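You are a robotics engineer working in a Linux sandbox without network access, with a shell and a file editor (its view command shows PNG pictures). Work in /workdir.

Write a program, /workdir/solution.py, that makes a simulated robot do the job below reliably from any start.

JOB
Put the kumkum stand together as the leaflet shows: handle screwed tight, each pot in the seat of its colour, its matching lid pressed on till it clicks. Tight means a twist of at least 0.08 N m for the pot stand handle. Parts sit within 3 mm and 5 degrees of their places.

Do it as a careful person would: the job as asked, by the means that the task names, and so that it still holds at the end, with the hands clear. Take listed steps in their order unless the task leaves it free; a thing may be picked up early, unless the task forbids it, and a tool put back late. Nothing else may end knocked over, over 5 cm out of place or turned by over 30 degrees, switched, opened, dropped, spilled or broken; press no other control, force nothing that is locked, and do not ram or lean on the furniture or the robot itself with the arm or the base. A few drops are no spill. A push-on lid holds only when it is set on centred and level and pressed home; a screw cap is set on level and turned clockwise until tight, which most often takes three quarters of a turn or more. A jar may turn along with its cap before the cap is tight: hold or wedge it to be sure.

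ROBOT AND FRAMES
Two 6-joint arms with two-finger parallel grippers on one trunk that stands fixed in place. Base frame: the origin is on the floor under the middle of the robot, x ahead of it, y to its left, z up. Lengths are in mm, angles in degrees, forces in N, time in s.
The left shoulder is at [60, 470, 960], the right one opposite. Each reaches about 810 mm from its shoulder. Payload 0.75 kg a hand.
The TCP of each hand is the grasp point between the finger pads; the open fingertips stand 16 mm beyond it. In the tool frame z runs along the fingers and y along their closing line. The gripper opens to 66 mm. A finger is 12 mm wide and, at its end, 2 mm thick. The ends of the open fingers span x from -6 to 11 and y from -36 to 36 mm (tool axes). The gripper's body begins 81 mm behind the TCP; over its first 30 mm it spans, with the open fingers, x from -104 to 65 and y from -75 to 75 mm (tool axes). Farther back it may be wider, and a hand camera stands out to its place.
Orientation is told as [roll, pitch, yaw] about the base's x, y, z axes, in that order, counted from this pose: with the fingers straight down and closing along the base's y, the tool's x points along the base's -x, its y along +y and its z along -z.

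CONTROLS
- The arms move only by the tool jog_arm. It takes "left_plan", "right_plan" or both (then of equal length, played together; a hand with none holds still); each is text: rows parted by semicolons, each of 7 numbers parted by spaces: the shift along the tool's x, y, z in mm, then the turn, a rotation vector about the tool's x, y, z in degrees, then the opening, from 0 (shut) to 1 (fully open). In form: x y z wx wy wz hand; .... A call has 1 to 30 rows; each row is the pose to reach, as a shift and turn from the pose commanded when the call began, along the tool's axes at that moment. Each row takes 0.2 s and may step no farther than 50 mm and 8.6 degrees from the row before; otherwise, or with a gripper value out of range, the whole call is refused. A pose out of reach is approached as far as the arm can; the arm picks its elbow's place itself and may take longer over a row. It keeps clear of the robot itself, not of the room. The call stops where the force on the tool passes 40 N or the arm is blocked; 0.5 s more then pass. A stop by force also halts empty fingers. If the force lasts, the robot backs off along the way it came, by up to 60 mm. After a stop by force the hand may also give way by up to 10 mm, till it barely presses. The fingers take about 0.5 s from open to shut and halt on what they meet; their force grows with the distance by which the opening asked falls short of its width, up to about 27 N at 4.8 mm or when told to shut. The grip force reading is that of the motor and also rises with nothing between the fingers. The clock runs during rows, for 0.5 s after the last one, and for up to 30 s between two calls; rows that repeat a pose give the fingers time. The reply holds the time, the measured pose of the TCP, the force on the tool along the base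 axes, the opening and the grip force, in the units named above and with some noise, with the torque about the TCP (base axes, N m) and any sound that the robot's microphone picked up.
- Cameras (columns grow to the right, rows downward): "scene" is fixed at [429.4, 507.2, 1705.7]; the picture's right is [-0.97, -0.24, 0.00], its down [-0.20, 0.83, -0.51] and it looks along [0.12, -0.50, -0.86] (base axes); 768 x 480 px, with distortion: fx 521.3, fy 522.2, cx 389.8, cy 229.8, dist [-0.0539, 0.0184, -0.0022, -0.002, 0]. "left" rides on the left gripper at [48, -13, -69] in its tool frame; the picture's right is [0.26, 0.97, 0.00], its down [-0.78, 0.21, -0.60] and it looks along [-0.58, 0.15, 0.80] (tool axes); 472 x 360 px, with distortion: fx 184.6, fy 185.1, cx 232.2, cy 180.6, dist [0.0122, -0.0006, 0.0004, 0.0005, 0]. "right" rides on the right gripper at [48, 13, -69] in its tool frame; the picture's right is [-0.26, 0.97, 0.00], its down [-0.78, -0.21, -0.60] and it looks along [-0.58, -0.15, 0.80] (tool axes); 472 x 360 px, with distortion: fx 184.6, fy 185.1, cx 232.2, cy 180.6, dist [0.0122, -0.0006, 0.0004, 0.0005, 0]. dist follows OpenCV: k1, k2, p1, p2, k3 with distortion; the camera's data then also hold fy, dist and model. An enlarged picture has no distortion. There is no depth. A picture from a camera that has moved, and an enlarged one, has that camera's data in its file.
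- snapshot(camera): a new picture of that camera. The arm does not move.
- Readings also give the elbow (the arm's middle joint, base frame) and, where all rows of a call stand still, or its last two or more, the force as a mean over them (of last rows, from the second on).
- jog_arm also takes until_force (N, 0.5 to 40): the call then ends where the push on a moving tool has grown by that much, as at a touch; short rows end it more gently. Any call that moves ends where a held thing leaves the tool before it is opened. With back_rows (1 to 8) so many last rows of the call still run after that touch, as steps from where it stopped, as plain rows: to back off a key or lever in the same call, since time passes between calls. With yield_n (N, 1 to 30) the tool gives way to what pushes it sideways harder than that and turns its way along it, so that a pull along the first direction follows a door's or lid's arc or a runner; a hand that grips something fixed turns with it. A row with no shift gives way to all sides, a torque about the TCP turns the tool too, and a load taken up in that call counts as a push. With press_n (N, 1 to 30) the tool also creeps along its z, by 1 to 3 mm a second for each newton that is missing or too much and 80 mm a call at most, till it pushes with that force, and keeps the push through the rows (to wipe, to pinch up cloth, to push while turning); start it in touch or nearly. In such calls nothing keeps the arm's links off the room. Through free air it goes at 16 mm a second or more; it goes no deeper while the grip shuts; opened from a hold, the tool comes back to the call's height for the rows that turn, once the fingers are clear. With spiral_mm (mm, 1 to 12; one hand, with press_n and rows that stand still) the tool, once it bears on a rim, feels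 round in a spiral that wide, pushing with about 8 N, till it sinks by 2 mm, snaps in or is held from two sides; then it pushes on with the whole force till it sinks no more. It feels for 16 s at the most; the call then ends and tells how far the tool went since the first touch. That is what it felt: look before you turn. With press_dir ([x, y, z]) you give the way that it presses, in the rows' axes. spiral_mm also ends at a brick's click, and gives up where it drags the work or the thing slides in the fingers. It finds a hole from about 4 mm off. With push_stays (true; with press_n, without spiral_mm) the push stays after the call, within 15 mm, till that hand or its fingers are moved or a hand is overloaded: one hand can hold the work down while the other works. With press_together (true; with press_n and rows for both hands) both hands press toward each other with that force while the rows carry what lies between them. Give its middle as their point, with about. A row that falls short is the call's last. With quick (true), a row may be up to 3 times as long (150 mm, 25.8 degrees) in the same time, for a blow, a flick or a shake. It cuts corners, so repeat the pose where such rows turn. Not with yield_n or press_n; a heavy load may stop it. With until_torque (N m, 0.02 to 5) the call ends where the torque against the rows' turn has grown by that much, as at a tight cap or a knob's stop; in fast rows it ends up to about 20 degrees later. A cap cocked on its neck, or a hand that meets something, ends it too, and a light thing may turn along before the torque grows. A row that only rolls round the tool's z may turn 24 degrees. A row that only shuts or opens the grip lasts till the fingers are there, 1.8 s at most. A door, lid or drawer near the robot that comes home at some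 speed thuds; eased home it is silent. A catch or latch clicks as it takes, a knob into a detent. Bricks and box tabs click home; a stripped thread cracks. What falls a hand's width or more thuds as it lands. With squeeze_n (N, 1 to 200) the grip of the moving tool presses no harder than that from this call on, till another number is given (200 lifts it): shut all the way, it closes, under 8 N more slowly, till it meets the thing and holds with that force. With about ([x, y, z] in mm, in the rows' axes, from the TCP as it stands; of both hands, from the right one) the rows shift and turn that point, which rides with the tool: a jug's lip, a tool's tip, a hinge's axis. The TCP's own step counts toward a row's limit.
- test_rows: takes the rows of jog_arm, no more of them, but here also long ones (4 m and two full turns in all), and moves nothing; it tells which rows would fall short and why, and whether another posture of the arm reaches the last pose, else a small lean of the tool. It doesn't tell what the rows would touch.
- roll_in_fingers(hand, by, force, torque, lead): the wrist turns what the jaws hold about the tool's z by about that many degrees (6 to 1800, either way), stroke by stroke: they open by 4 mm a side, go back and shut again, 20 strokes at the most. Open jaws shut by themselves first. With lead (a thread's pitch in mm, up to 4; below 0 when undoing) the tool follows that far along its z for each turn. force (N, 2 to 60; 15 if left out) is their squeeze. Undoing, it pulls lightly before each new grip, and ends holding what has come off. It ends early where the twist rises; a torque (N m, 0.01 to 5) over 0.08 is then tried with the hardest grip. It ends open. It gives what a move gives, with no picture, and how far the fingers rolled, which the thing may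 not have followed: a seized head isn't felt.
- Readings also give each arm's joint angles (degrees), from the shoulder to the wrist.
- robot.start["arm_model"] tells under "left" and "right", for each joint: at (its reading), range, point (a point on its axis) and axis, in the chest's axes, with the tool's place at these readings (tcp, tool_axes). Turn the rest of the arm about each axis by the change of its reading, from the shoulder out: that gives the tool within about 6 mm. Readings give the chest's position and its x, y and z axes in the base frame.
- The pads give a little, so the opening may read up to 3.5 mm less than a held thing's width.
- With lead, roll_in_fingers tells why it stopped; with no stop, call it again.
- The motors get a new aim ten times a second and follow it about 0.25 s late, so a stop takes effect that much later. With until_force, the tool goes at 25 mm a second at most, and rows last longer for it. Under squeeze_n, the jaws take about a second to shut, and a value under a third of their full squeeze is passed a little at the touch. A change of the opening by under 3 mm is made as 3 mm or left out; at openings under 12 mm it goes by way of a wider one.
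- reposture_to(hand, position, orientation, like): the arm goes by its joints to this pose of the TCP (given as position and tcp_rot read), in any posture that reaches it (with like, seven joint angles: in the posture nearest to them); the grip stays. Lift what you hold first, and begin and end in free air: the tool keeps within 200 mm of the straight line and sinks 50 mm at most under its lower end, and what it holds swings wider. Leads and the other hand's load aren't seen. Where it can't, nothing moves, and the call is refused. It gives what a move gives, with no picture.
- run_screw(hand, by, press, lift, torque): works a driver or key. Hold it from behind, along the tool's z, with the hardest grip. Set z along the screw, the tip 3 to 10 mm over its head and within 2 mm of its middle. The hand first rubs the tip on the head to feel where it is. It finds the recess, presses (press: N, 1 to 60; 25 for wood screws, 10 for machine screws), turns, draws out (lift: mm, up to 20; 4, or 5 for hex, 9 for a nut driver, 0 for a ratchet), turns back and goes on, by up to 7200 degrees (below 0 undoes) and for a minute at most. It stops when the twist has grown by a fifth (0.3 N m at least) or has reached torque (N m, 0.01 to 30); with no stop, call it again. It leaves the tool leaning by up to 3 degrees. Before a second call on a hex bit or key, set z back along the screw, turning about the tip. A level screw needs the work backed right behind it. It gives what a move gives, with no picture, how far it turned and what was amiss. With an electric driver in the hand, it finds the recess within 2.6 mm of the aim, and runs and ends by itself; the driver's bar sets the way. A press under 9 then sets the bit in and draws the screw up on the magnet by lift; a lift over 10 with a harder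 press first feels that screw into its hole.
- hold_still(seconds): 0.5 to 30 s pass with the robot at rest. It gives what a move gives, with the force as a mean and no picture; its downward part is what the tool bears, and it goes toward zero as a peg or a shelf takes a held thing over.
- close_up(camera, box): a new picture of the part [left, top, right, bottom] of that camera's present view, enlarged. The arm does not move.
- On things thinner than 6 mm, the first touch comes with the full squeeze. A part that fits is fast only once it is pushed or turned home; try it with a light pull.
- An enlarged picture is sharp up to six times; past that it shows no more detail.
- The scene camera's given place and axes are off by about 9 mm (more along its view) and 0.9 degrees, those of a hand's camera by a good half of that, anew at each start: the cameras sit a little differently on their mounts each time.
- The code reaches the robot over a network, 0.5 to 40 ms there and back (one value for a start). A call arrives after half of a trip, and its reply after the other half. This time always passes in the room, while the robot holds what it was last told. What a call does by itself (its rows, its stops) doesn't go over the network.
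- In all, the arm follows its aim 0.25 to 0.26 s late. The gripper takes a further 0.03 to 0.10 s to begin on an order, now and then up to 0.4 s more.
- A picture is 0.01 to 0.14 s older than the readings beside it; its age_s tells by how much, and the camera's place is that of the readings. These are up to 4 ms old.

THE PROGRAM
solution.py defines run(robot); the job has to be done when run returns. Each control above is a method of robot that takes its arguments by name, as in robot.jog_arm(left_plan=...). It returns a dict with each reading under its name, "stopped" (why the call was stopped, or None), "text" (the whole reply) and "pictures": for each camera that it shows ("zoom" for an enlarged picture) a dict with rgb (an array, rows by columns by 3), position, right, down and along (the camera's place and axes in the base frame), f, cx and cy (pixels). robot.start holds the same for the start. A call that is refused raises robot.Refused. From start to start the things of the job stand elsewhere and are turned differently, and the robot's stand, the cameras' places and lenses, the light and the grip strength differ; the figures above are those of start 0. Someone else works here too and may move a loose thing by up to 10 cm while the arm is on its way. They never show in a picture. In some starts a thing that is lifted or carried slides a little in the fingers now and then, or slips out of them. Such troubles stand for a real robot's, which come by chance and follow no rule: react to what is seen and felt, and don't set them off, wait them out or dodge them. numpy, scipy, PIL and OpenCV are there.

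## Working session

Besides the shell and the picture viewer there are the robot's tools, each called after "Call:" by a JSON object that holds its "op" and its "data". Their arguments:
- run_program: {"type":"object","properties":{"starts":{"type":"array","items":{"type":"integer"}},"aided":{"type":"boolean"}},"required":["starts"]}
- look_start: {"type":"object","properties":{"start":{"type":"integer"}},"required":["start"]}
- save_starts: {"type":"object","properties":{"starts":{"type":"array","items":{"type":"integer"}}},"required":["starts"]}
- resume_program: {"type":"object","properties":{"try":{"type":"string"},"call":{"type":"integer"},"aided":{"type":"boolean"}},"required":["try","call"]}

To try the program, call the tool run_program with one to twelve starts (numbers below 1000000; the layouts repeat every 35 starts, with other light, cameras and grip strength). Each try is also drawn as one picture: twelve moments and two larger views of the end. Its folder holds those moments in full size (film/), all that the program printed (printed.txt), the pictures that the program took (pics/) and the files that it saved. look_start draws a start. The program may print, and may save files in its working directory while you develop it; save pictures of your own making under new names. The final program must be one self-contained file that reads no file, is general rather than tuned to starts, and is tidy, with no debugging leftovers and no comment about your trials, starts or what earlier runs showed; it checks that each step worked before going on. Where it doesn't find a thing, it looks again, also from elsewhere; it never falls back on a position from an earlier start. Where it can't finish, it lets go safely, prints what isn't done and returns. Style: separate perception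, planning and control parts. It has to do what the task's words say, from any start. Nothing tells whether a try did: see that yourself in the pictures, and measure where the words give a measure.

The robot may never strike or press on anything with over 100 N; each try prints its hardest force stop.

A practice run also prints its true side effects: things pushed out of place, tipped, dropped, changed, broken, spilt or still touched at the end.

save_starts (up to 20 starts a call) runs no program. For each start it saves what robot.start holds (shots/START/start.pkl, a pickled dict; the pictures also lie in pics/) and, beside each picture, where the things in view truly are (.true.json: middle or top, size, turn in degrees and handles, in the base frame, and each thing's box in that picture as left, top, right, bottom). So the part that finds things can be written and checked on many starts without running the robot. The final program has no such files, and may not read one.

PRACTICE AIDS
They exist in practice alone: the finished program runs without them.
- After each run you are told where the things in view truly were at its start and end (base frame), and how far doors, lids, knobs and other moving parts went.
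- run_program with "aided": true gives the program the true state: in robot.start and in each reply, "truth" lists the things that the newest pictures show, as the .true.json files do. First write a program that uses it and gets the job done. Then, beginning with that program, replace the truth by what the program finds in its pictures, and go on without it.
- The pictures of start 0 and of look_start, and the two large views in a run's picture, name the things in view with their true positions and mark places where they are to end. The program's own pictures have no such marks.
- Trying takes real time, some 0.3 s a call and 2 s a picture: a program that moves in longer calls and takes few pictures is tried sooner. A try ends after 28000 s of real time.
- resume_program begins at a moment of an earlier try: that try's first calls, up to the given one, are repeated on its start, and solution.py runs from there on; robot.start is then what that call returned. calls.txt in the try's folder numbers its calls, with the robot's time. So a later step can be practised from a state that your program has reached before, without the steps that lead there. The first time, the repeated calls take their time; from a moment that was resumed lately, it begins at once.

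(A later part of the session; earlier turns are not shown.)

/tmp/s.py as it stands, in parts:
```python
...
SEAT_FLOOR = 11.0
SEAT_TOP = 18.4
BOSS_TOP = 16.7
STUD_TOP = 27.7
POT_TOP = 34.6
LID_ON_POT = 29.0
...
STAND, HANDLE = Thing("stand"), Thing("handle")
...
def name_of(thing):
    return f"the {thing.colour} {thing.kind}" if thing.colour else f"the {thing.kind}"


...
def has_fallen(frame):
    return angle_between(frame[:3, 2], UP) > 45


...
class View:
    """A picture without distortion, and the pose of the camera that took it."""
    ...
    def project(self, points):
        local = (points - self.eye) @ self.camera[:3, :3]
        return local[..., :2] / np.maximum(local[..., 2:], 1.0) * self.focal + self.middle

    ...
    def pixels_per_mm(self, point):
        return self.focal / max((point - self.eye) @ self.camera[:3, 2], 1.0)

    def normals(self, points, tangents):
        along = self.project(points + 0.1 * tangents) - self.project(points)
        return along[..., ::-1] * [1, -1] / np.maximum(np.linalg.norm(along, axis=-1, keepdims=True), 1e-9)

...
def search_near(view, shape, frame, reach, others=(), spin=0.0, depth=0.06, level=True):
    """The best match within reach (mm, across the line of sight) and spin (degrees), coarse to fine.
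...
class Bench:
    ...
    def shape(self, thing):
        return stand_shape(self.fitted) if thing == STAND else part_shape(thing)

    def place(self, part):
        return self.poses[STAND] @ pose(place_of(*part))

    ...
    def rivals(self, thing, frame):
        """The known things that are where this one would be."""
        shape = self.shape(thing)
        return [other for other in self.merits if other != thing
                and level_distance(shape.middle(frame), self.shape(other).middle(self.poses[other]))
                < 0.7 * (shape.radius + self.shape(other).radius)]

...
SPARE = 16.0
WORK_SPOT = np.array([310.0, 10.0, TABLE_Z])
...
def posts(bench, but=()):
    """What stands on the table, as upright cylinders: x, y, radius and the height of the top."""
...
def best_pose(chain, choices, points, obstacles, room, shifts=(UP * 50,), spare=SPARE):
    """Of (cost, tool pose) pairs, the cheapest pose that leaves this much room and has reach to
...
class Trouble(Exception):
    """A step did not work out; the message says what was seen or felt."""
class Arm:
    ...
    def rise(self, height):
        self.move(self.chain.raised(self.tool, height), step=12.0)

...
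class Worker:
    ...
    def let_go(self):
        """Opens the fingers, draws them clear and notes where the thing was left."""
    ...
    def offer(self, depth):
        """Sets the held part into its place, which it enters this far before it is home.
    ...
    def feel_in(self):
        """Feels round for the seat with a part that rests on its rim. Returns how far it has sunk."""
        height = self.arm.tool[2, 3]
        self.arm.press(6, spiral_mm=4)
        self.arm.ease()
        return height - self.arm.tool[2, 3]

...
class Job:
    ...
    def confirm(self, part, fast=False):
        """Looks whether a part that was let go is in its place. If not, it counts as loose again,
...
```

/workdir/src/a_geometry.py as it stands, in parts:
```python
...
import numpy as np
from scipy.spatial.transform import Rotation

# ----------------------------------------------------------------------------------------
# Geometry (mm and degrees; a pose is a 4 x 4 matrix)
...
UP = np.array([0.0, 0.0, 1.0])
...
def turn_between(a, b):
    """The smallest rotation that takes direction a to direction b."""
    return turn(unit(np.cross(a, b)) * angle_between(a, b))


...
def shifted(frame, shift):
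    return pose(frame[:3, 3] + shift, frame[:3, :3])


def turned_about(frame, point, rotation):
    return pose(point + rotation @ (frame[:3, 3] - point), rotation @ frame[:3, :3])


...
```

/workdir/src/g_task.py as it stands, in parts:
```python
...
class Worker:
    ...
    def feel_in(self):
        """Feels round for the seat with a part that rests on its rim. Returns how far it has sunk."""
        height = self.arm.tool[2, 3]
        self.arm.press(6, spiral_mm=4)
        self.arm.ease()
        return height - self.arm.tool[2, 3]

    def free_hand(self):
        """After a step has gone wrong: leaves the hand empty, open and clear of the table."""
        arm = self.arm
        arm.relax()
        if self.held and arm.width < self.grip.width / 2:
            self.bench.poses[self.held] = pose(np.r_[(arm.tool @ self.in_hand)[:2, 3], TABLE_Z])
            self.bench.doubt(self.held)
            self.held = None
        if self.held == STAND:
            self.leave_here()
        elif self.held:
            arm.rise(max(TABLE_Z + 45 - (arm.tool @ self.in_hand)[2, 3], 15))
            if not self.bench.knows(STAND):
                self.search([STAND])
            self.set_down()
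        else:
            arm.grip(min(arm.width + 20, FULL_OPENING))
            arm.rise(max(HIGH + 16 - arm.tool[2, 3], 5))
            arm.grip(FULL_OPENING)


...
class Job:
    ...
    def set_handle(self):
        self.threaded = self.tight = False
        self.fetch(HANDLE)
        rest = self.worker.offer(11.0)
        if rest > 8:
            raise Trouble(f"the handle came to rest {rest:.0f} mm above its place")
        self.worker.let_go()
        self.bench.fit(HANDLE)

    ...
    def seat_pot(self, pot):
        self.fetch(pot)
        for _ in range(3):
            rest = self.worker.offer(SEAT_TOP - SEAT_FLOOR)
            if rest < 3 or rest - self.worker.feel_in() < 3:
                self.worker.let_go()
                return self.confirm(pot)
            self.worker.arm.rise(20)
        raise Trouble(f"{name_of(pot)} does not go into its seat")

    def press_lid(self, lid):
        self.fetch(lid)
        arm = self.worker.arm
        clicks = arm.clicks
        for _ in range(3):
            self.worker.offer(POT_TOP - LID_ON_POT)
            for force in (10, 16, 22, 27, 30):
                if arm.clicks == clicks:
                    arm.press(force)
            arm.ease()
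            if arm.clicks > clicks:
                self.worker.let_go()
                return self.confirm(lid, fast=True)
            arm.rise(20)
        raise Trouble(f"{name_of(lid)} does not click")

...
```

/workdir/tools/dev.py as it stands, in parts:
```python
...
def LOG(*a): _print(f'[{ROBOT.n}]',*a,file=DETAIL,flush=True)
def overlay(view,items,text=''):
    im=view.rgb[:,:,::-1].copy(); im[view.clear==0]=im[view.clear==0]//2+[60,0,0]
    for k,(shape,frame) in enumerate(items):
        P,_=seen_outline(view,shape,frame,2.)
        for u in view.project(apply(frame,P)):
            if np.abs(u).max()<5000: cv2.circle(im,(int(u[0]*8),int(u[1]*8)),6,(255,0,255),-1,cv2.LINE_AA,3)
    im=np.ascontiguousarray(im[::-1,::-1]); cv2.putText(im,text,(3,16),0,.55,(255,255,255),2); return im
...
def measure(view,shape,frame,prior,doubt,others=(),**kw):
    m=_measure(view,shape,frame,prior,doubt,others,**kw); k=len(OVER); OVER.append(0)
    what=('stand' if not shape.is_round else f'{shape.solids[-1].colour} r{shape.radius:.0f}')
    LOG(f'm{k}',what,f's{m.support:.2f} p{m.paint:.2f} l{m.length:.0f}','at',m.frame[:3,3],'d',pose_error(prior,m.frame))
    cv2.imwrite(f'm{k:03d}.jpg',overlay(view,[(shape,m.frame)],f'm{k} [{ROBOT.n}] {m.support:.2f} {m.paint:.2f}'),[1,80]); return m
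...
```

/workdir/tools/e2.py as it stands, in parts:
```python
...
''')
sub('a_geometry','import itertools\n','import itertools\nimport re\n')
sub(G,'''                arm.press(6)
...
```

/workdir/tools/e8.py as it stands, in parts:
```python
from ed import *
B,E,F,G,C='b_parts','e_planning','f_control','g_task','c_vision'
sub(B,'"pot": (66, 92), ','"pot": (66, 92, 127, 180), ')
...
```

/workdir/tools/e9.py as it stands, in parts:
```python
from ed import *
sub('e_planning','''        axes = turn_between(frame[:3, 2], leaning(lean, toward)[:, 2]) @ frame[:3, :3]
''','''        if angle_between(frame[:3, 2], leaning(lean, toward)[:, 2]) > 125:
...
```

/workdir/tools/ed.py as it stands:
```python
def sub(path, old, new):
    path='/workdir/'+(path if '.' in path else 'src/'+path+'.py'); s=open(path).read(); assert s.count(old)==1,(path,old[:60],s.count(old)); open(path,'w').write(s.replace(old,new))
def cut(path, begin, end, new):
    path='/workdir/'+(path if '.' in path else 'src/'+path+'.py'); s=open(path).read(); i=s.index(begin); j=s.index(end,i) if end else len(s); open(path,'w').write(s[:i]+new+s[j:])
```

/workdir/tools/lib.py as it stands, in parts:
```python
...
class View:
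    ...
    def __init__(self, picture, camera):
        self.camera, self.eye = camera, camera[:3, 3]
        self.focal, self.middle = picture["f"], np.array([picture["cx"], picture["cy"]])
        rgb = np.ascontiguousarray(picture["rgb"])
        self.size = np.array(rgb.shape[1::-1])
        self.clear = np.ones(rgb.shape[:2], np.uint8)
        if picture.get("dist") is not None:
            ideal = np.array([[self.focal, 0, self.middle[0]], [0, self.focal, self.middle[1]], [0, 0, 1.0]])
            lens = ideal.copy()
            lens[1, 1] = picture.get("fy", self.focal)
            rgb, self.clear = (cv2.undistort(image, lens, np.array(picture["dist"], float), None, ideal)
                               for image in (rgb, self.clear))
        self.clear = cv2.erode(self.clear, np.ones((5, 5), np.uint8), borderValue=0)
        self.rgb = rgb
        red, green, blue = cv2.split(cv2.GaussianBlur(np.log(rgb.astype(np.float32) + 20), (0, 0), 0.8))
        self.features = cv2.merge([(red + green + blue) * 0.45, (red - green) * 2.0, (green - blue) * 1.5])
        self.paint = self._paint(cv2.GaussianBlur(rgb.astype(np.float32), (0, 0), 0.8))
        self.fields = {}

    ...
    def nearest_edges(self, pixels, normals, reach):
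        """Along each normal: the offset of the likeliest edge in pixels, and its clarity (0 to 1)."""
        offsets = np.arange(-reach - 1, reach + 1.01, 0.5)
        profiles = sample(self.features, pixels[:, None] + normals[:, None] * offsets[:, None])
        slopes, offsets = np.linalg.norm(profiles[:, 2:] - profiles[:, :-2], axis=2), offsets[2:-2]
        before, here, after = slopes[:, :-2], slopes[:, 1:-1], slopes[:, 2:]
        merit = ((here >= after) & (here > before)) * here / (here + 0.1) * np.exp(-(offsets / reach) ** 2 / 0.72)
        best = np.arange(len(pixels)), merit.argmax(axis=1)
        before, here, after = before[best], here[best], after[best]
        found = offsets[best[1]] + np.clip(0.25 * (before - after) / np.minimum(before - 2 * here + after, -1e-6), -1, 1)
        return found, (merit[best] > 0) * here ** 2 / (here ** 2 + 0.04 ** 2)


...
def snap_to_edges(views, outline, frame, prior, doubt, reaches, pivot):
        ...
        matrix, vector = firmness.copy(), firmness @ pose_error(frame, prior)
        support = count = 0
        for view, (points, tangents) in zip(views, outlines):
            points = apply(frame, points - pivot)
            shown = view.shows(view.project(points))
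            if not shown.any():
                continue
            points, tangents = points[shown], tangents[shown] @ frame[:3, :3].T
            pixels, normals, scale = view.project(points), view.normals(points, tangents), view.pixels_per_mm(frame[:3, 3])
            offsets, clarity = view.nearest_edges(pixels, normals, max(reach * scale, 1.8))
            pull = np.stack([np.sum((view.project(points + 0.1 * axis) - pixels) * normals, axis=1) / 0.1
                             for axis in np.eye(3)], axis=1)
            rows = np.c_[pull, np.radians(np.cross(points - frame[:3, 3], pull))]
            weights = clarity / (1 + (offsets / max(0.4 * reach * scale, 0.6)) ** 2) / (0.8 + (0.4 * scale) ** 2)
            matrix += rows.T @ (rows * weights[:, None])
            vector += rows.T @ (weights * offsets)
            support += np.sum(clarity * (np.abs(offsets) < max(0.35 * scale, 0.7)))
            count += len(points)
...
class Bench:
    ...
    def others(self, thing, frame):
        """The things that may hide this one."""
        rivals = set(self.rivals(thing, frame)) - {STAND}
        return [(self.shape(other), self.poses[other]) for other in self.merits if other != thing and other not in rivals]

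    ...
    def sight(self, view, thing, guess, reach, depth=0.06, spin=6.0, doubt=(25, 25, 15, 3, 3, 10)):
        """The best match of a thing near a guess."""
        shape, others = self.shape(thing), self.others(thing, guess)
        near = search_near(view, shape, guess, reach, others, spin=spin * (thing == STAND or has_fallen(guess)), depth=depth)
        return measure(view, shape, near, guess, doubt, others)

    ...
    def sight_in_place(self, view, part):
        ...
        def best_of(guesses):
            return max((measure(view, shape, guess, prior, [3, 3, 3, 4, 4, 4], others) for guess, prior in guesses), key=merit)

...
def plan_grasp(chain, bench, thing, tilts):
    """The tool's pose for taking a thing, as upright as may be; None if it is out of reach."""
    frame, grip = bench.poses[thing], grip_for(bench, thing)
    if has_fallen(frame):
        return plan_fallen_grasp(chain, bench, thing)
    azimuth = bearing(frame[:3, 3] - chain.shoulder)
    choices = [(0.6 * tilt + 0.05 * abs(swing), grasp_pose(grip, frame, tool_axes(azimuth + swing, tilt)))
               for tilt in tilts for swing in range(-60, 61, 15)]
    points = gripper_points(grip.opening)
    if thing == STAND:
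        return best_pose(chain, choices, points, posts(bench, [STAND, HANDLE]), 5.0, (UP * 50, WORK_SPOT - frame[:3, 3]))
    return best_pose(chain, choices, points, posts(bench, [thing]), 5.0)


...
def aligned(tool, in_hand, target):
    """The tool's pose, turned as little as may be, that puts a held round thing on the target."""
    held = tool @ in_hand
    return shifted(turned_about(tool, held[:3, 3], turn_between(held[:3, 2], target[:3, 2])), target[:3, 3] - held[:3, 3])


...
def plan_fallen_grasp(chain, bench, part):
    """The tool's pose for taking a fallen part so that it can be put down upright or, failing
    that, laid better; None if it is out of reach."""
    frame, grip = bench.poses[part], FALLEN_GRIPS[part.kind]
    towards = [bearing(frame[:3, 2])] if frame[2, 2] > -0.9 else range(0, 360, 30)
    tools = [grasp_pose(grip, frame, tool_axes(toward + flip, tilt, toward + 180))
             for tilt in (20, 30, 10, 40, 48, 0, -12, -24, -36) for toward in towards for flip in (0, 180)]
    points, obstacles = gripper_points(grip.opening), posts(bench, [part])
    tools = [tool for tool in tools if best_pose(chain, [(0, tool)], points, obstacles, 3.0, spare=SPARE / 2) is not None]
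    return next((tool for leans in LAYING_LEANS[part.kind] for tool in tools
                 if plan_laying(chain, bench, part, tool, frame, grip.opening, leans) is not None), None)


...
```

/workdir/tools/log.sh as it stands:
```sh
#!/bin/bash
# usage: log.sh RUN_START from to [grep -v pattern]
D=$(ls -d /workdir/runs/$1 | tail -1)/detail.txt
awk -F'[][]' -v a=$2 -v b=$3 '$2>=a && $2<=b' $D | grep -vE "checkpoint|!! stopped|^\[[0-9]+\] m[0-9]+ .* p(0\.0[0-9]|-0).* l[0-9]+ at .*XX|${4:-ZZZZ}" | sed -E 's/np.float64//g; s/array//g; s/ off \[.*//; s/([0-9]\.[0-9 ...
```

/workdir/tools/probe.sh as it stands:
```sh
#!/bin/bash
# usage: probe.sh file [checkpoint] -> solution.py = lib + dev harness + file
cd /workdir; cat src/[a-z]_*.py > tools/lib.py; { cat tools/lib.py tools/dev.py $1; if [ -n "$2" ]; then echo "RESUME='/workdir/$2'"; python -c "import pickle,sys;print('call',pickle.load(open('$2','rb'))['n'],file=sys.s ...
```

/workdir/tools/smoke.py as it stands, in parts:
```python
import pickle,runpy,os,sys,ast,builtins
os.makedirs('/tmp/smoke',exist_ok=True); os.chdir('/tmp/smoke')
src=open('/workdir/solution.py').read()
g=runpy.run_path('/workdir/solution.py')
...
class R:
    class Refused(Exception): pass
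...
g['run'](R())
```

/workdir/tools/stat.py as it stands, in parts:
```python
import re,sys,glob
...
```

```bash
cd /workdir/tools; cat > e10.py <<'EOF'
from ed import *
sub('c_vision','''        found = offsets[best[1]] + np.clip(0.25 * (before - after) / np.minimum(before - 2 * here + after, -1e-6), -1, 1)
''','''        bend = np.minimum(before - 2 * here + after, -1e-6)
        found = offsets[best[1]] + np.clip(0.25 * (before - after) / bend, -1, 1)
''')
sub('c_vision','''            pixels, normals, scale = view.project(points), view.normals(points, tangents), view.pixels_per_mm(frame[:3, 3])
''','''            pixels, normals = view.project(points), view.normals(points, tangents)
            scale = view.pixels_per_mm(frame[:3, 3])
''')
sub('c_vision','''        rivals = set(self.rivals(thing, frame)) - {STAND}
        return [(self.shape(other), self.poses[other]) for other in self.merits if other != thing and other not in rivals]''','''        left_out = set(self.rivals(thing, frame)) - {STAND} | {thing}
        return [(self.shape(other), self.poses[other]) for other in self.merits if other not in left_out]''')
sub('c_vision','''        near = search_near(view, shape, guess, reach, others, spin=spin * (thing == STAND or has_fallen(guess)), depth=depth)
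''','''        near = search_near(view, shape, guess, reach, others, spin * (thing == STAND or has_fallen(guess)), depth)
''')
sub('c_vision','''            return max((measure(view, shape, guess, prior, [3, 3, 3, 4, 4, 4], others) for guess, prior in guesses), key=merit)''','''            return max((measure(view, shape, *pair, [3, 3, 3, 4, 4, 4], others) for pair in guesses), key=merit)''')
sub('e_planning','''        return best_pose(chain, choices, points, posts(bench, [STAND, HANDLE]), 5.0, (UP * 50, WORK_SPOT - frame[:3, 3]))''','''        shifts = (UP * 50, WORK_SPOT - frame[:3, 3])
        return best_pose(chain, choices, points, posts(bench, [STAND, HANDLE]), 5.0, shifts)''')
sub('e_planning','''    return shifted(turned_about(tool, held[:3, 3], turn_between(held[:3, 2], target[:3, 2])), target[:3, 3] - held[:3, 3])''','''    level = turned_about(tool, held[:3, 3], turn_between(held[:3, 2], target[:3, 2]))
    return shifted(level, target[:3, 3] - held[:3, 3])''')
sub('e_planning','''    tools = [tool for tool in tools if best_pose(chain, [(0, tool)], points, obstacles, 3.0, spare=SPARE / 2) is not None]''','''    tools = [tool for tool in tools
             if best_pose(chain, [(0, tool)], points, obstacles, 3.0, spare=SPARE / 2) is not None]''')
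sub('c_vision','''        self.rgb = rgb
''','')
sub('dev.py' if 0 else 'tools/dev.py','''def overlay(view,items,text=''):''','''_vinit=View.__init__
def vinit(s,picture,camera): _vinit(s,picture,camera); s.rgb=picture['rgb']
View.__init__=vinit
def overlay(view,items,text=''):''')
sub('a_geometry','''from scipy.spatial.transform import Rotation
''','''from scipy.spatial.transform import Rotation

''')
s=open('/workdir/src/a_geometry.py').read()
open('/workdir/src/a_geometry.py','w').write('''"""Puts the kumkum stand together: handle screwed tight, each pot in its seat, each lid clicked on.

Perception fits the parts' known shapes to the pictures of the hand cameras. Planning turns their
poses into grasps, viewpoints and free ways. Control moves the arms and checks every step by
sight, feel and sound.
"""

'''+s)
EOF
python e10.py; cd ..; tools/probe.sh tools/none.py; python tools/smoke.py | tail -3
```

```text
unbound set()first jog ok
```

Call:
{"op": "run_program", "data": {"starts": [23,24,25,26,27,28]}}

```text
start 23: the program ran to its end; ended at 787 s after 515 calls; force stops 0; side effects: none; picture: runs/050_start23/film.png
truly, at the start (base frame, mm): three-seat pot stand middle [508.0, 41.0, 754.0], turned -100.0 degrees; red powder pot middle [480.0, 290.0, 762.0], turned -86.0 degrees; yellow powder pot middle [558.0, 295.0, 762.0], turned -86.0 degrees; green powder pot middle [487.0, 200.0, 762.0], turned -86.0 degrees; pot stand handle middle [558.0, -228.0, 791.0], turned -87.0 degrees; red pot lid middle [480.0, -232.0, 763.0], turned -87.0 degrees; yellow pot lid middle [476.0, -142.0, 763.0], turned -87.0 degrees; green pot lid middle [554.0, -138.0, 763.0], turned -87.0 degrees; pot lid tray middle [516.0, -185.0, 748.0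], turned -87.0 degrees; powder pot tray middle [521.0, 247.0, 746.0], turned -86.0 degrees
truly, at the end (base frame, mm): three-seat pot stand middle [325.0, 14.0, 754.0], turned -94.0 degrees; red powder pot middle [289.0, 62.0, 768.0], turned -124.0 degrees; yellow powder pot middle [282.0, -29.0, 768.0], turned -59.0 degrees; green powder pot middle [364.0, 11.0, 768.0], turned 146.0 degrees; pot stand handle middle [312.0, 15.0, 803.0], turned -19.0 degrees; red pot lid middle [289.0, 62.0, 797.0], turned -4.0 degrees; yellow pot lid middle [282.0, -29.0, 797.0], turned -56.0 degrees; green pot lid middle [364.0, 11.0, 797.0], turned 18.0 degrees; powder pot tray middle [521.0, 247.0, 746.0], turned -86.0 degrees; pot lid tray middle [515.0, -185.0, 748.0], turned -88.0 degrees
[90] Trouble: the handle came to rest 11 mm above its place
[515] The kumkum stand is put together.
[515] real 877

start 24: the program ran to its end; ended at 727 s after 472 calls; force stops 0; side effects: none; picture: runs/050_start24/film.png
truly, at the start (base frame, mm): three-seat pot stand middle [514.0, -5.0, 754.0], turned -91.0 degrees; red powder pot middle [469.0, 236.0, 762.0], turned -88.0 degrees; yellow powder pot middle [547.0, 238.0, 762.0], turned -88.0 degrees; green powder pot middle [471.0, 146.0, 762.0], turned -88.0 degrees; pot stand handle middle [572.0, -296.0, 791.0], turned -90.0 degrees; red pot lid middle [494.0, -296.0, 763.0], turned -90.0 degrees; yellow pot lid middle [494.0, -206.0, 763.0], turned -90.0 degrees; green pot lid middle [572.0, -206.0, 763.0], turned -90.0 degrees; pot lid tray middle [532.0, -251.0, 748.0], turned -90.0 degrees; powder pot tray middle [508.0, 192.0, 746.0], turned -88.0 degrees; kumkum stand leaflet middle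 [767.0, -29.0, 873.0], turned -100.0 degrees
truly, at the end (base frame, mm): three-seat pot stand middle [307.0, 5.0, 754.0], turned 153.0 degrees; red powder pot middle [366.0, 19.0, 768.0], turned 145.0 degrees; yellow powder pot middle [283.0, 60.0, 768.0], turned -143.0 degrees; green powder pot middle [289.0, -31.0, 768.0], turned -25.0 degrees; pot stand handle middle [313.0, 17.0, 803.0], turned -154.0 degrees; red pot lid middle [366.0, 19.0, 797.0], turned -101.0 degrees; yellow pot lid middle [283.0, 60.0, 797.0], turned -9.0 degrees; green pot lid middle [289.0, -31.0, 797.0], turned -48.0 degrees; pot lid tray middle [530.0, -251.0, 748.0], turned -91.0 degrees; powder pot tray middle [508.0, 192.0, 746.0], turned -88.0 degrees
[472] The kumkum stand is put together.
[472] real 771

start 25: the program ran to its end; ended at 696 s after 458 calls; force stops 0; side effects: none; picture: runs/050_start25/film.png
truly, at the start (base frame, mm): three-seat pot stand middle [598.0, -46.0, 754.0], turned -96.0 degrees; red powder pot middle [523.0, 259.0, 762.0], turned -98.0 degrees; yellow powder pot middle [601.0, 249.0, 762.0], turned -98.0 degrees; green powder pot middle [512.0, 170.0, 762.0], turned -98.0 degrees; pot stand handle middle [622.0, -302.0, 791.0], turned -78.0 degrees; red pot lid middle [545.0, -317.0, 763.0], turned -78.0 degrees; yellow pot lid middle [527.0, -229.0, 763.0], turned -78.0 degrees; green pot lid middle [604.0, -214.0, 763.0], turned -78.0 degrees
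truly, at the end (base frame, mm): three-seat pot stand middle [331.0, -8.0, 754.0], turned -96.0 degrees; red powder pot middle [296.0, 42.0, 768.0], turned -130.0 degrees; yellow powder pot middle [286.0, -50.0, 768.0], turned -67.0 degrees; green powder pot middle [370.0, -13.0, 768.0], turned 157.0 degrees; pot stand handle middle [317.0, -7.0, 803.0], turned -50.0 degrees; red pot lid middle [296.0, 42.0, 797.0], turned -118.0 degrees; yellow pot lid middle [286.0, -50.0, 797.0], turned -67.0 degrees; green pot lid middle [370.0, -13.0, 797.0], turned 42.0 degrees; pot lid tray middle [572.0, -266.0, 748.0], turned -79.0 degrees; powder pot tray middle [555.0, 209.0, 746.0], turned -98.0 degrees
[56] Trouble: the handle is not seen where it was
[458] The kumkum stand is put together.
[458] real 734

start 26: the program ran to its end; ended at 730 s after 499 calls; force stops 0; side effects: none; picture: runs/050_start26/film.png
truly, at the start (base frame, mm): three-seat pot stand middle [472.0, -29.0, 754.0], turned -93.0 degrees; red powder pot middle [435.0, 244.0, 762.0], turned -95.0 degrees; yellow powder pot middle [513.0, 237.0, 762.0], turned -95.0 degrees; green powder pot middle [427.0, 155.0, 762.0], turned -95.0 degrees; pot stand handle middle [499.0, -281.0, 791.0], turned -94.0 degrees; red pot lid middle [421.0, -275.0, 763.0], turned -94.0 degrees; yellow pot lid middle [428.0, -185.0, 763.0], turned -94.0 degrees; green pot lid middle [506.0, -191.0, 763.0], turned -94.0 degrees; powder pot tray middle [469.0, 196.0, 746.0], turned -95.0 degrees; pot lid tray middle [462.0, -233.0, 748.0], turned -94.0 degrees; kumkum stand leaflet middle [742.0, -25.0, 873.0], turned -82.0 degrees
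truly, at the end (base frame, mm): three-seat pot stand middle [335.0, 30.0, 754.0], turned -92.0 degrees; red powder pot middle [297.0, 77.0, 768.0], turned -149.0 degrees; yellow powder pot middle [294.0, -15.0, 768.0], turned -61.0 degrees; green powder pot middle [375.0, 28.0, 768.0], turned 152.0 degrees; pot stand handle middle [322.0, 31.0, 803.0], turned -55.0 degrees; red pot lid middle [297.0, 77.0, 797.0], turned -22.0 degrees; yellow pot lid middle [294.0, -15.0, 797.0], turned -78.0 degrees; green pot lid middle [375.0, 28.0, 797.0], turned -12.0 degrees; pot lid tray middle [461.0, -233.0, 748.0], turned -95.0 degrees; powder pot tray middle [469.0, 196.0, 746.0], turned -95.0 degrees
[31] Trouble: the stand is not seen where it was
[499] The kumkum stand is put together.
[499] real 756

start 27: the program ran to its end; ended at 689 s after 463 calls; force stops 0; side effects: none; picture: runs/050_start27/film.png
truly, at the start (base frame, mm): three-seat pot stand middle [544.0, -65.0, 754.0], turned -74.0 degrees; red powder pot middle [484.0, 198.0, 762.0], turned -97.0 degrees; yellow powder pot middle [561.0, 188.0, 762.0], turned -97.0 degrees; green powder pot middle [473.0, 109.0, 762.0], turned -97.0 degrees; pot stand handle middle [559.0, -332.0, 791.0], turned -80.0 degrees; red pot lid middle [482.0, -345.0, 763.0], turned -80.0 degrees; yellow pot lid middle [467.0, -257.0, 763.0], turned -80.0 degrees; green pot lid middle [544.0, -244.0, 763.0], turned -80.0 degrees; powder pot tray middle [516.0, 149.0, 746.0], turned -97.0 degrees; pot lid tray middle [512.0, -295.0, 748.0], turned -80.0 degrees
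truly, at the end (base frame, mm): three-seat pot stand middle [324.0, 14.0, 754.0], turned -87.0 degrees; red powder pot middle [282.0, 58.0, 768.0], turned -123.0 degrees; yellow powder pot middle [286.0, -34.0, 768.0], turned -53.0 degrees; green powder pot middle [364.0, 15.0, 768.0], turned 151.0 degrees; pot stand handle middle [311.0, 13.0, 803.0], turned -53.0 degrees; red pot lid middle [282.0, 58.0, 797.0], turned -122.0 degrees; yellow pot lid middle [286.0, -34.0, 797.0], turned -46.0 degrees; green pot lid middle [364.0, 15.0, 797.0], turned 43.0 degrees; pot lid tray middle [511.0, -295.0, 748.0], turned -81.0 degrees; powder pot tray middle [516.0, 149.0, 746.0], turned -97.0 degrees
[463] The kumkum stand is put together.
[463] real 735

start 28: the program ran to its end; ended at 732 s after 477 calls; force stops 0; side effects: none; picture: runs/050_start28/film.png
truly, at the start (base frame, mm): three-seat pot stand middle [538.0, -19.0, 754.0], turned -90.0 degrees; red powder pot middle [482.0, 253.0, 762.0], turned -95.0 degrees; yellow powder pot middle [560.0, 246.0, 762.0], turned -95.0 degrees; green powder pot middle [474.0, 163.0, 762.0], turned -95.0 degrees; pot stand handle middle [556.0, -290.0, 791.0], turned -74.0 degrees; red pot lid middle [481.0, -311.0, 763.0], turned -74.0 degrees; yellow pot lid middle [457.0, -224.0, 763.0], turned -74.0 degrees; green pot lid middle [532.0, -203.0, 763.0], turned -74.0 degrees; pot lid tray middle [506.0, -257.0, 748.0], turned -74.0 degrees; powder pot tray middle [516.0, 205.0, 746.0], turned -95.0 degrees
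truly, at the end (base frame, mm): three-seat pot stand middle [323.0, 16.0, 754.0], turned -91.0 degrees; red powder pot middle [284.0, 63.0, 768.0], turned -143.0 degrees; yellow powder pot middle [282.0, -29.0, 768.0], turned -43.0 degrees; green powder pot middle [363.0, 16.0, 768.0], turned 150.0 degrees; pot stand handle middle [310.0, 16.0, 803.0], turned -30.0 degrees; red pot lid middle [284.0, 63.0, 797.0], turned -113.0 degrees; yellow pot lid middle [282.0, -29.0, 797.0], turned -46.0 degrees; green pot lid middle [363.0, 16.0, 797.0], turned 33.0 degrees; pot lid tray middle [505.0, -257.0, 748.0], turned -75.0 degrees; powder pot tray middle [516.0, 205.0, 746.0], turned -95.0 degrees
[477] The kumkum stand is put together.
[477] real 796
```

```bash
cd /workdir; python tools/stat.py 050; W=120 tools/log.sh 050_start23 78 91 "route|grip|grasp|record"; echo; W=120 tools/log.sh 050_start25 50 62 "route|grip|grasp| m[0-9]+ None r12 s0.[0-4]" | head -14; echo; W=120 tools/log.sh 050_start26 27 38 "route|grip|grasp" | head
```

```text
050_start23 sss dle:s11,# dle:s4,ggggt potr:s4, poty:0, potg:1, lidg:s5,0,* lidy:2,* lidr:3,*
050_start24 ss dle:3,gtggggtgt potr:0, poty:8, potg:7, lidg:s2,* lidy:1,* lidr:0,*
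050_start25 sss dle:# dle:s4,ggggt potr:s0, poty:8,1, potg:1, lidg:s1,* lidy:4,* lidr:2,*
050_start26 ss#s dle:5,ggggt potr:s0, poty:gt-0, potg:1, lidg:s3,* lidy:3,* lidr:1,*
050_start27 sss dle:4,ggggtgt potr:s1, poty:1, potg:1, lidg:s1,* lidy:3,* lidr:1,*
050_start28 ss dle:5,ggggt potr:s-0, poty:8, potg:2, lidg:s1,* lidy:3,* lidr:7,6,1,*
[78] m76 None r12 s0.89 p0.25 l194 at [14.4 0.7 67.5] d [-0.1 -0. 0.1 -0. -0.1 0. ]
[79] m77 stand s0.83 p0.80 l1238 at [313.3 10. 739.5] d [1.1 0.3 -0.3 -0. 0. 0.1]
[80] settle [0.7 0.1 -0.8 -0. 0.1 0. ]
[81] m78 None r12 s0.91 p0.25 l194 at [14.4 0.7 67.5] d [0. -0. -0. -0. 0. -0.]
[82] m79 stand s0.88 p0.80 l1200 at [314.3 9.1 740. ] d [0.2 -0.2 0.2 -0. -0.1 0. ]
[85] settle [-0.5 0. 0.3 0.1 -0. 0.1]
[88] settle [-0.1 -0.5 0.2 -0.1 0.1 0. ]
[89] lower beyond -9.0 rest 11.6 err [-0.6 -0.5 -11.6 -0. 0.2 0.1]
[90] lower beyond 4.0 rest 10.6 err [-3.5 -5.8 -10.6 -1.6 1. 0.1]
[90] ## Trouble: the handle came to rest 11 mm above its place
[90] > free_hand 

[52] m61 stand s0.75 p0.82 l1110 at [310.1 13. 739. ] d [3.2 2.4 -0.2 -0.1 -0.6 -0.7]
[52] record the stand 1.16 [310.8 13.6 739.5] -4
[52] > set_handle 
[52] > bring_stand 
[52] > pick_up the handle
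[52] > take the handle
[56] ## Trouble: the handle is not seen where it was
[56] > free_hand 
[60] > set_handle 
[60] > bring_stand 
[60] > search ['handle']
[60] > survey ['handle'] [620.6 -288.2 745. ]
[62] m63 None r12 s0.68 p0.25 l305 at [622.5 -278.7 747.1] d [-1.1 -2.5 2.1 -0.7 0.7 -0. ]

[27] m56 red r23 s0.94 p0.86 l232 at [423.7 -278.5 745.6] d [-0.4 -0.5 3.4 -0.2 0.3 0.6]
[27] record the red lid 1.37 [423.7 -278.2 745.2] 1
[27] > bring_stand 
[27] > carry_stand 
[27] > take the stand
[31] m57 stand s0.29 p-0.05 l1170 at [445. -78.4 739. ] d [-5.5 -41.3 3.1 -1.6 2.9 -11.6]
[31] ## Trouble: the stand is not seen where it was
[31] > free_hand 
[35] > search ['stand']
[35] > survey ['stand'] [450.5 -37.1 745. ]
```

```bash
cd /workdir; grep -E "record the handle|^\[56\] m" runs/050_start25/detail.txt | cut -c1-130 | head -6; n=$(grep -E "press_lid the red" runs/050_start28/detail.txt | head -1 | sed -E 's/\[([0-9]+)\].*/\1/'); W=125 tools/log.sh 050_start28 $((n+18)) $((n+80)) "route|grip|grasp|record|settle" | head -40
```

```text
[21]   record the handle 0.88 [ 620.6 -288.2  744.1] 8 off [ 0.  -0.  -0.   0.1 -0.   0. ]
[56] m62 None r12 s0.34 p0.25 l304 at [ 627.3 -281.7  745.4] d [ 6.7  6.5  1.3  1.6 -1.8  3.1]
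[63]   record the handle 0.87 [ 622.1 -278.9  748.4] 0 off [ 0.  -0.2 -0.4  6.1 -0.9  1. ]
[67]   record the handle 0.85 [ 622.1 -278.9  747.9] 0 off [ 0.  -0.2 -0.4  6.1 -0.9  1. ]
[69]   record the handle 0.79 [ 622.1 -278.5  746.9] 0 off [ 0.  -0.1 -0.4  6.1 -0.9  1. ]
[400] m141 red r23 s0.83 p0.87 l138 at [7.8 0.3 36.6] d [-0. 0.1 -0.6 0. -0.9 -0. ]
[401] m142 stand s0.70 p0.68 l786 at [305.1 16.6 738.3] d [-2.9 0.3 -1.1 -0.7 0.3 0.1]
[406] m143 red r23 s0.86 p0.86 l139 at [7.8 0.3 36.6] d [0. -0. 0. -0.1 0. 0. ]
[407] m144 stand s0.76 p0.67 l624 at [305. 17.2 739.2] d [0. -0.1 0.1 -0.1 -0.1 -0.1]
[413] lower beyond -3.6 rest 8.0 err [-0.8 -0.1 -8. -0.2 0.2 -0.1]
[414] lower beyond 4.0 rest 7.1 err [-0.6 -2.8 -7.1 -0.9 0.1 -0. ]
[415] press 10 [278.5 70.3 819.7] [-1.12, -2.92, 9.78]
[416] press 16 [277.5 73.1 819.4] [-2.4, -4.37, 15.35]
[417] press 22 [277.5 76. 818.2] [-3.15, -5.32, 20.79]
[418] press 27 [277.9 76.4 818.3] [-3.71, -7.47, 27.8]
[419] press 30 [277.4 78.5 818.6] [-4.55, -8.92, 30.57]
[420] press 1 [275.3 70.9 818. ] [-2.77, -4.25, 8.24]
[421] > offer 
[424] m145 red r23 s0.52 p0.86 l137 at [9.8 -0.3 35.6] d [2. -0.6 -1. 0.8 3.2 -0.7]
[424] m146 red r23 s0.54 p0.87 l138 at [9.9 -0.3 35.5] d [2.1 -0.6 -1.1 0.5 3.7 -0.5]
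[424] m147 red r23 s0.84 p0.85 l133 at [11.5 -0.1 33.5] d [-1.7 -0.3 -0.9 0.5 -2.6 -0.7]
[424] m148 red r23 s0.48 p0.83 l142 at [6.8 0.4 35.3] d [4.7 0.1 -2.4 1. -1.8 0.2]
[424] m149 red r23 s0.84 p0.82 l136 at [11.7 0.2 34.2] d [-6.2 -0.1 3.1 -0.2 -12.9 0.4]
[424] m150 red r23 s0.40 p0.73 l161 at [6.4 0.2 34.3] d [10.1 -0.1 -3.2 0. 0.4 0.2]
[425] m151 stand s0.76 p0.68 l730 at [304.7 18.1 739.2] d [-0. 0.3 -0.4 0.1 0. 0. ]
[430] m152 red r23 s0.76 p0.84 l134 at [11.4 0.2 33.5] d [-0.1 0.2 0. -0.5 -0.2 0.7]
[431] m153 stand s0.77 p0.63 l578 at [304.8 18.5 740.9] d [0.1 0.1 1.4 -0. 0.2 -0.1]
[439] lower beyond -3.6 rest 6.0 err [-0.5 -1.8 -6. -0.5 0.5 -0.2]
[440] lower beyond 4.0 rest 5.6 err [-1.5 -3.1 -5.6 -0.9 0.2 0.3]
[441] press 10 [282. 68.7 821.4] [-2.91, -6.09, 11.19]
[442] press 16 [283. 72.3 821.1] [-1.73, -4.17, 14.82]
[443] press 22 [283.6 74.4 820.8] [-2.3, -5.83, 21.15]
[444] press 27 [284.4 76.9 821. ] [-3.92, -8.87, 25.96]
[445] press 30 [286. 80.8 819.9] [-4.64, -10.31, 29.62]
[446] width 13.3 12.5
[446] press 1 [279.9 71.4 821.7] [-0.52, 0.46, 12.15]
[447] > offer 
[450] m154 red r23 s0.82 p0.77 l139 at [12.7 0.6 33.1] d [1.3 0.4 -0.4 -0.4 3.5 0.7]
[451] m155 stand s0.70 p0.57 l1422 at [304. 16. 738.6] d [-0.9 -2.6 -1.9 0.5 -0.5 0.1]
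[454] m156 red r23 s0.87 p0.78 l138 at [13. 0.8 32.8] d [0.3 0.1 -0.3 -0.3 0.8 0.5]
[455] m157 stand s0.73 p0.57 l1350 at [304.3 15.6 738.8] d [0.3 -0.1 -0.1 0. -0.1 -0. ]
```

```bash
cd /workdir/tools; cat > e10.py <<'EOF'
from ed import *
sub('g_task','''    def free_hand(self):''','''    def insert(self, depth, slack):
        """Offers the held part till it comes to rest no higher than this slack above its place."""
        for _ in range(3):
            rest = self.offer(depth)
            if rest < slack or (self.held != HANDLE and rest - self.feel_in() < slack):
                return
            self.arm.rise(20)
        raise Trouble(f"{name_of(self.held)} does not go into its place")

    def free_hand(self):''')
sub('g_task','''        rest = self.worker.offer(11.0)
        if rest > 8:
            raise Trouble(f"the handle came to rest {rest:.0f} mm above its place")
''','''        self.worker.insert(STUD_TOP - BOSS_TOP, 8.0)
''')
cut('g_task','''        for _ in range(3):
            rest = self.worker.offer(SEAT_TOP''','    def press_lid','''        self.worker.insert(SEAT_TOP - SEAT_FLOOR, 3.0)
        self.worker.let_go()
        self.confirm(pot)

''')
sub('g_task','''            self.worker.offer(POT_TOP - LID_ON_POT)
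''','''            self.worker.insert(POT_TOP - LID_ON_POT, 4.6)
''')
sub('g_task','''Feels round for the seat with a part that rests on its rim.''','''Feels round for its place with a part that rests on a rim.''')
EOF
python e10.py; cd ..; tools/probe.sh tools/none.py; python tools/smoke.py | tail -3
```

```text
unbound set()first jog ok
```

Call:
{"op": "run_program", "data": {"starts": [29,30,31,32,33,34]}}

```text
start 29: the program ran to its end; ended at 826 s after 531 calls; force stops 0; side effects: none; picture: runs/051_start29/film.png
truly, at the start (base frame, mm): three-seat pot stand middle [550.0, 2.0, 754.0], turned -85.0 degrees; red powder pot middle [482.0, 245.0, 762.0], turned -90.0 degrees; yellow powder pot middle [560.0, 245.0, 762.0], turned -90.0 degrees; green powder pot middle [482.0, 155.0, 762.0], turned -90.0 degrees; pot stand handle middle [540.0, -299.0, 791.0], turned -104.0 degrees; red pot lid middle [465.0, -280.0, 763.0], turned -104.0 degrees; yellow pot lid middle [487.0, -193.0, 763.0], turned -104.0 degrees; green pot lid middle [562.0, -212.0, 763.0], turned -104.0 degrees; pot lid tray middle [512.0, -246.0, 748.0], turned -104.0 degrees; powder pot tray middle [520.0, 200.0, 746.0], turned -90.0 degrees
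truly, at the end (base frame, mm): three-seat pot stand middle [328.0, 12.0, 754.0], turned -87.0 degrees; red powder pot middle [286.0, 56.0, 768.0], turned -149.0 degrees; yellow powder pot middle [292.0, -36.0, 768.0], turned -48.0 degrees; green powder pot middle [368.0, 14.0, 768.0], turned 153.0 degrees; pot stand handle middle [315.0, 11.0, 803.0], turned -54.0 degrees; red pot lid middle [286.0, 56.0, 797.0], turned -142.0 degrees; yellow pot lid middle [292.0, -36.0, 797.0], turned -79.0 degrees; green pot lid middle [368.0, 14.0, 797.0], turned 5.0 degrees; pot lid tray middle [512.0, -247.0, 748.0], turned -104.0 degrees; powder pot tray middle [520.0, 200.0, 746.0], turned -90.0 degrees
[55] Trouble: the right arm stopped: stopped in row 13 (right hand): the held thing left the tool
[531] The kumkum stand is put together.
[531] real 805

start 30: the program ran to its end; ended at 671 s after 449 calls; force stops 0; side effects: none; picture: runs/051_start30/film.png
truly, at the start (base frame, mm): three-seat pot stand middle [477.0, -7.0, 754.0], turned -88.0 degrees; red powder pot middle [428.0, 245.0, 762.0], turned -90.0 degrees; yellow powder pot middle [506.0, 245.0, 762.0], turned -90.0 degrees; green powder pot middle [428.0, 155.0, 762.0], turned -90.0 degrees; pot stand handle middle [502.0, -299.0, 791.0], turned -108.0 degrees; red pot lid middle [427.0, -275.0, 763.0], turned -108.0 degrees; yellow pot lid middle [455.0, -190.0, 763.0], turned -108.0 degrees; green pot lid middle [529.0, -213.0, 763.0], turned -108.0 degrees; powder pot tray middle [466.0, 200.0, 746.0], turned -90.0 degrees; pot lid tray middle [477.0, -244.0, 748.0], turned -108.0 degrees; kumkum stand leaflet middle [731.0, -14.0, 873.0], turned -84.0 degrees
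truly, at the end (base frame, mm): three-seat pot stand middle [327.0, 16.0, 754.0], turned -84.0 degrees; red powder pot middle [283.0, 57.0, 768.0], turned -143.0 degrees; yellow powder pot middle [292.0, -34.0, 768.0], turned -43.0 degrees; green powder pot middle [366.0, 19.0, 768.0], turned -178.0 degrees; pot stand handle middle [314.0, 15.0, 803.0], turned -63.0 degrees; red pot lid middle [283.0, 57.0, 797.0], turned -144.0 degrees; yellow pot lid middle [292.0, -34.0, 797.0], turned -80.0 degrees; green pot lid middle [366.0, 19.0, 797.0], turned -143.0 degrees; pot lid tray middle [477.0, -244.0, 748.0], turned -108.0 degrees; powder pot tray middle [466.0, 200.0, 746.0], turned -90.0 degrees
[196] Trouble: the left arm stopped: stopped in row 4 (left hand): the held thing left the tool
[449] The kumkum stand is put together.
[449] real 674

start 31: the program ran to its end; ended at 700 s after 461 calls; force stops 0; side effects: none; picture: runs/051_start31/film.png
truly, at the start (base frame, mm): three-seat pot stand middle [524.0, -24.0, 754.0], turned -84.0 degrees; red powder pot middle [482.0, 245.0, 762.0], turned -90.0 degrees; yellow powder pot middle [560.0, 245.0, 762.0], turned -90.0 degrees; green powder pot middle [482.0, 155.0, 762.0], turned -90.0 degrees; pot stand handle middle [569.0, -294.0, 791.0], turned -79.0 degrees; red pot lid middle [493.0, -308.0, 763.0], turned -79.0 degrees; yellow pot lid middle [476.0, -220.0, 763.0], turned -79.0 degrees; green pot lid middle [552.0, -205.0, 763.0], turned -79.0 degrees; pot lid tray middle [522.0, -257.0, 748.0], turned -79.0 degrees; powder pot tray middle [520.0, 200.0, 746.0], turned -90.0 degrees
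truly, at the end (base frame, mm): three-seat pot stand middle [341.0, 2.0, 754.0], turned -92.0 degrees; red powder pot middle [303.0, 49.0, 768.0], turned -144.0 degrees; yellow powder pot middle [299.0, -42.0, 768.0], turned -51.0 degrees; green powder pot middle [380.0, 1.0, 768.0], turned 151.0 degrees; pot stand handle middle [327.0, 3.0, 803.0], turned -51.0 degrees; red pot lid middle [303.0, 49.0, 797.0], turned 6.0 degrees; yellow pot lid middle [299.0, -42.0, 797.0], turned -45.0 degrees; green pot lid middle [380.0, 1.0, 797.0], turned 29.0 degrees; pot lid tray middle [520.0, -258.0, 748.0], turned -80.0 degrees; powder pot tray middle [520.0, 200.0, 746.0], turned -90.0 degrees
[74] Trouble: the handle is not seen where it was
[292] Trouble: the green pot is not seen where it was
[461] The kumkum stand is put together.
[461] real 684

start 32: the program ran to its end; ended at 635 s after 418 calls; force stops 0; side effects: none; picture: runs/051_start32/film.png
truly, at the start (base frame, mm): three-seat pot stand middle [527.0, -21.0, 754.0], turned -96.0 degrees; red powder pot middle [482.0, 249.0, 762.0], turned -91.0 degrees; yellow powder pot middle [560.0, 247.0, 762.0], turned -91.0 degrees; green powder pot middle [480.0, 159.0, 762.0], turned -91.0 degrees; pot stand handle middle [586.0, -278.0, 791.0], turned -71.0 degrees; red pot lid middle [512.0, -303.0, 763.0], turned -71.0 degrees; yellow pot lid middle [483.0, -218.0, 763.0], turned -71.0 degrees; green pot lid middle [556.0, -193.0, 763.0], turned -71.0 degrees; pot lid tray middle [533.0, -248.0, 748.0], turned -71.0 degrees; powder pot tray middle [519.0, 203.0, 746.0], turned -91.0 degrees
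truly, at the end (base frame, mm): three-seat pot stand middle [329.0, 5.0, 754.0], turned -89.0 degrees; red powder pot middle [288.0, 49.0, 768.0], turned -155.0 degrees; yellow powder pot middle [291.0, -42.0, 768.0], turned -53.0 degrees; green powder pot middle [369.0, 6.0, 768.0], turned 154.0 degrees; pot stand handle middle [316.0, 5.0, 803.0], turned -27.0 degrees; red pot lid middle [288.0, 49.0, 797.0], turned 14.0 degrees; yellow pot lid middle [291.0, -42.0, 797.0], turned -41.0 degrees; green pot lid middle [369.0, 6.0, 797.0], turned 37.0 degrees; pot lid tray middle [531.0, -248.0, 748.0], turned -71.0 degrees; powder pot tray middle [519.0, 203.0, 746.0], turned -91.0 degrees
[418] The kumkum stand is put together.
[418] real 634

start 33: the program ran to its end; ended at 768 s after 511 calls; force stops 0; side effects: none; picture: runs/051_start33/film.png
truly, at the start (base frame, mm): three-seat pot stand middle [460.0, -31.0, 754.0], turned -88.0 degrees; red powder pot middle [431.0, 240.0, 762.0], turned -85.0 degrees; yellow powder pot middle [509.0, 246.0, 762.0], turned -85.0 degrees; green powder pot middle [439.0, 150.0, 762.0], turned -85.0 degrees; pot stand handle middle [508.0, -307.0, 791.0], turned -100.0 degrees; red pot lid middle [432.0, -294.0, 763.0], turned -100.0 degrees; yellow pot lid middle [447.0, -205.0, 763.0], turned -100.0 degrees; green pot lid middle [524.0, -218.0, 763.0], turned -100.0 degrees; pot lid tray middle [477.0, -256.0, 748.0], turned -100.0 degrees; powder pot tray middle [473.0, 198.0, 746.0], turned -85.0 degrees; kumkum stand leaflet middle [726.0, -25.0, 873.0], turned -94.0 degrees
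truly, at the end (base frame, mm): three-seat pot stand middle [336.0, 14.0, 754.0], turned -83.0 degrees; red powder pot middle [291.0, 54.0, 768.0], turned -116.0 degrees; yellow powder pot middle [303.0, -36.0, 768.0], turned -29.0 degrees; green powder pot middle [375.0, 19.0, 768.0], turned 165.0 degrees; pot stand handle middle [323.0, 13.0, 803.0], turned -65.0 degrees; red pot lid middle [291.0, 54.0, 797.0], turned -150.0 degrees; yellow pot lid middle [303.0, -36.0, 797.0], turned -114.0 degrees; green pot lid middle [375.0, 19.0, 797.0], turned 5.0 degrees; pot lid tray middle [477.0, -256.0, 748.0], turned -100.0 degrees; powder pot tray middle [473.0, 198.0, 746.0], turned -85.0 degrees
[511] The kumkum stand is put together.
[511] real 767

start 34: the program ran to its end; ended at 898 s after 593 calls; force stops 0; side effects: none; picture: runs/051_start34/film.png
truly, at the start (base frame, mm): three-seat pot stand middle [519.0, -108.0, 754.0], turned -84.0 degrees; red powder pot middle [482.0, 145.0, 762.0], turned -90.0 degrees; yellow powder pot middle [560.0, 145.0, 762.0], turned -90.0 degrees; green powder pot middle [482.0, 55.0, 762.0], turned -90.0 degrees; pot stand handle middle [552.0, -377.0, 791.0], turned -100.0 degrees; red pot lid middle [476.0, -363.0, 763.0], turned -100.0 degrees; yellow pot lid middle [491.0, -274.0, 763.0], turned -100.0 degrees; green pot lid middle [568.0, -288.0, 763.0], turned -100.0 degrees; powder pot tray middle [520.0, 100.0, 746.0], turned -90.0 degrees; pot lid tray middle [521.0, -325.0, 748.0], turned -100.0 degrees
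truly, at the end (base frame, mm): three-seat pot stand middle [325.0, 8.0, 754.0], turned -95.0 degrees; red powder pot middle [290.0, 57.0, 768.0], turned -159.0 degrees; yellow powder pot middle [281.0, -34.0, 768.0], turned 33.0 degrees; green powder pot middle [364.0, 4.0, 768.0], turned 155.0 degrees; pot stand handle middle [312.0, 9.0, 803.0], turned -61.0 degrees; red pot lid middle [290.0, 57.0, 797.0], turned 0.0 degrees; yellow pot lid middle [281.0, -34.0, 797.0], turned -53.0 degrees; green pot lid middle [364.0, 4.0, 797.0], turned 18.0 degrees; pot lid tray middle [520.0, -325.0, 748.0], turned -100.0 degrees; powder pot tray middle [520.0, 100.0, 746.0], turned -90.0 degrees
[71] Trouble: the handle is not seen where it was
[259] Trouble: the left arm stopped: stopped in row 5 (left hand): the held thing left the tool
[593] The kumkum stand is put together.
[593] real 858
```

```bash
cd /workdir; python tools/stat.py 051; for p in 31:74 31:292 34:71; do s=${p%:*}; n=${p#*:}; grep -E "^\[($((n-2))|$n)\] m" runs/051_start$s/detail.txt | tr -s ' ' | cut -c1-120; done; cd tools; python - <<'EOF'
import re,cv2,numpy as np
I=[]
for r,n in(('051_start31',74),('051_start31',292),('051_start34',71),('050_start25',56)):
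    k=re.findall(rf'^\[{n}\] m(\d+)',open(f'/workdir/runs/{r}/detail.txt').read(),re.M)[-1]; I.append(cv2.resize(cv2.imread(f'/workdir/runs/{r}/m{int(k):03d}.jpg'),None,fx=.72,fy=.72,interpolation=cv2.INTER_AREA))
cv2.imwrite('/workdir/view/a.png',np.hstack([i[:255,:335] for i in I]))
EOF
```

```text
051_start29 sssss#s dle:4,ggggt potr:0, poty:gt5, potg:-0, lidg:s1,* lidy:3,* lidr:3,*
051_start30 ss dle:5,ggggt potr:s# potr:s-0, poty:0, potg:-5, lidg:s1,* lidy:2,* lidr:1,*
051_start31 sssss dle:# dle:s4,ggggt potr:0, poty:-0, potg:# potg:s0, lidg:s0,* lidy:3,* lidr:3,*
051_start32 ss dle:4,ggggt potr:0, poty:0, potg:1, lidg:s1,* lidy:3,* lidr:4,*
051_start33 sssssssssss dle:4,gggtgtgt potr:s1, poty:1, potg:8, lidg:s0,* lidy:3,* lidr:4,*
051_start34 sssss dle:# dle:s4,ggggt potr:s1, poty:# poty:sgtgt1, potg:1, lidg:s0,* lidy:3,* lidr:4,*
[74] m78 None r12 s0.40 p0.25 l274 at [ 564.6 -276.7 748. ] d [-8.7 0.9 -6.8 -0.1 0.1 -0. ]
[292] m128 green r23 s0.14 p0.05 l407 at [460.7 134.5 748.3] d [-16.4 -11.4 0.9 3.1 0.1 1.1]
[71] m88 None r12 s0.35 p0.25 l306 at [ 564.7 -388.4 740.4] d [20.2 -1.2 0.7 -0.7 0. 0.3]
```

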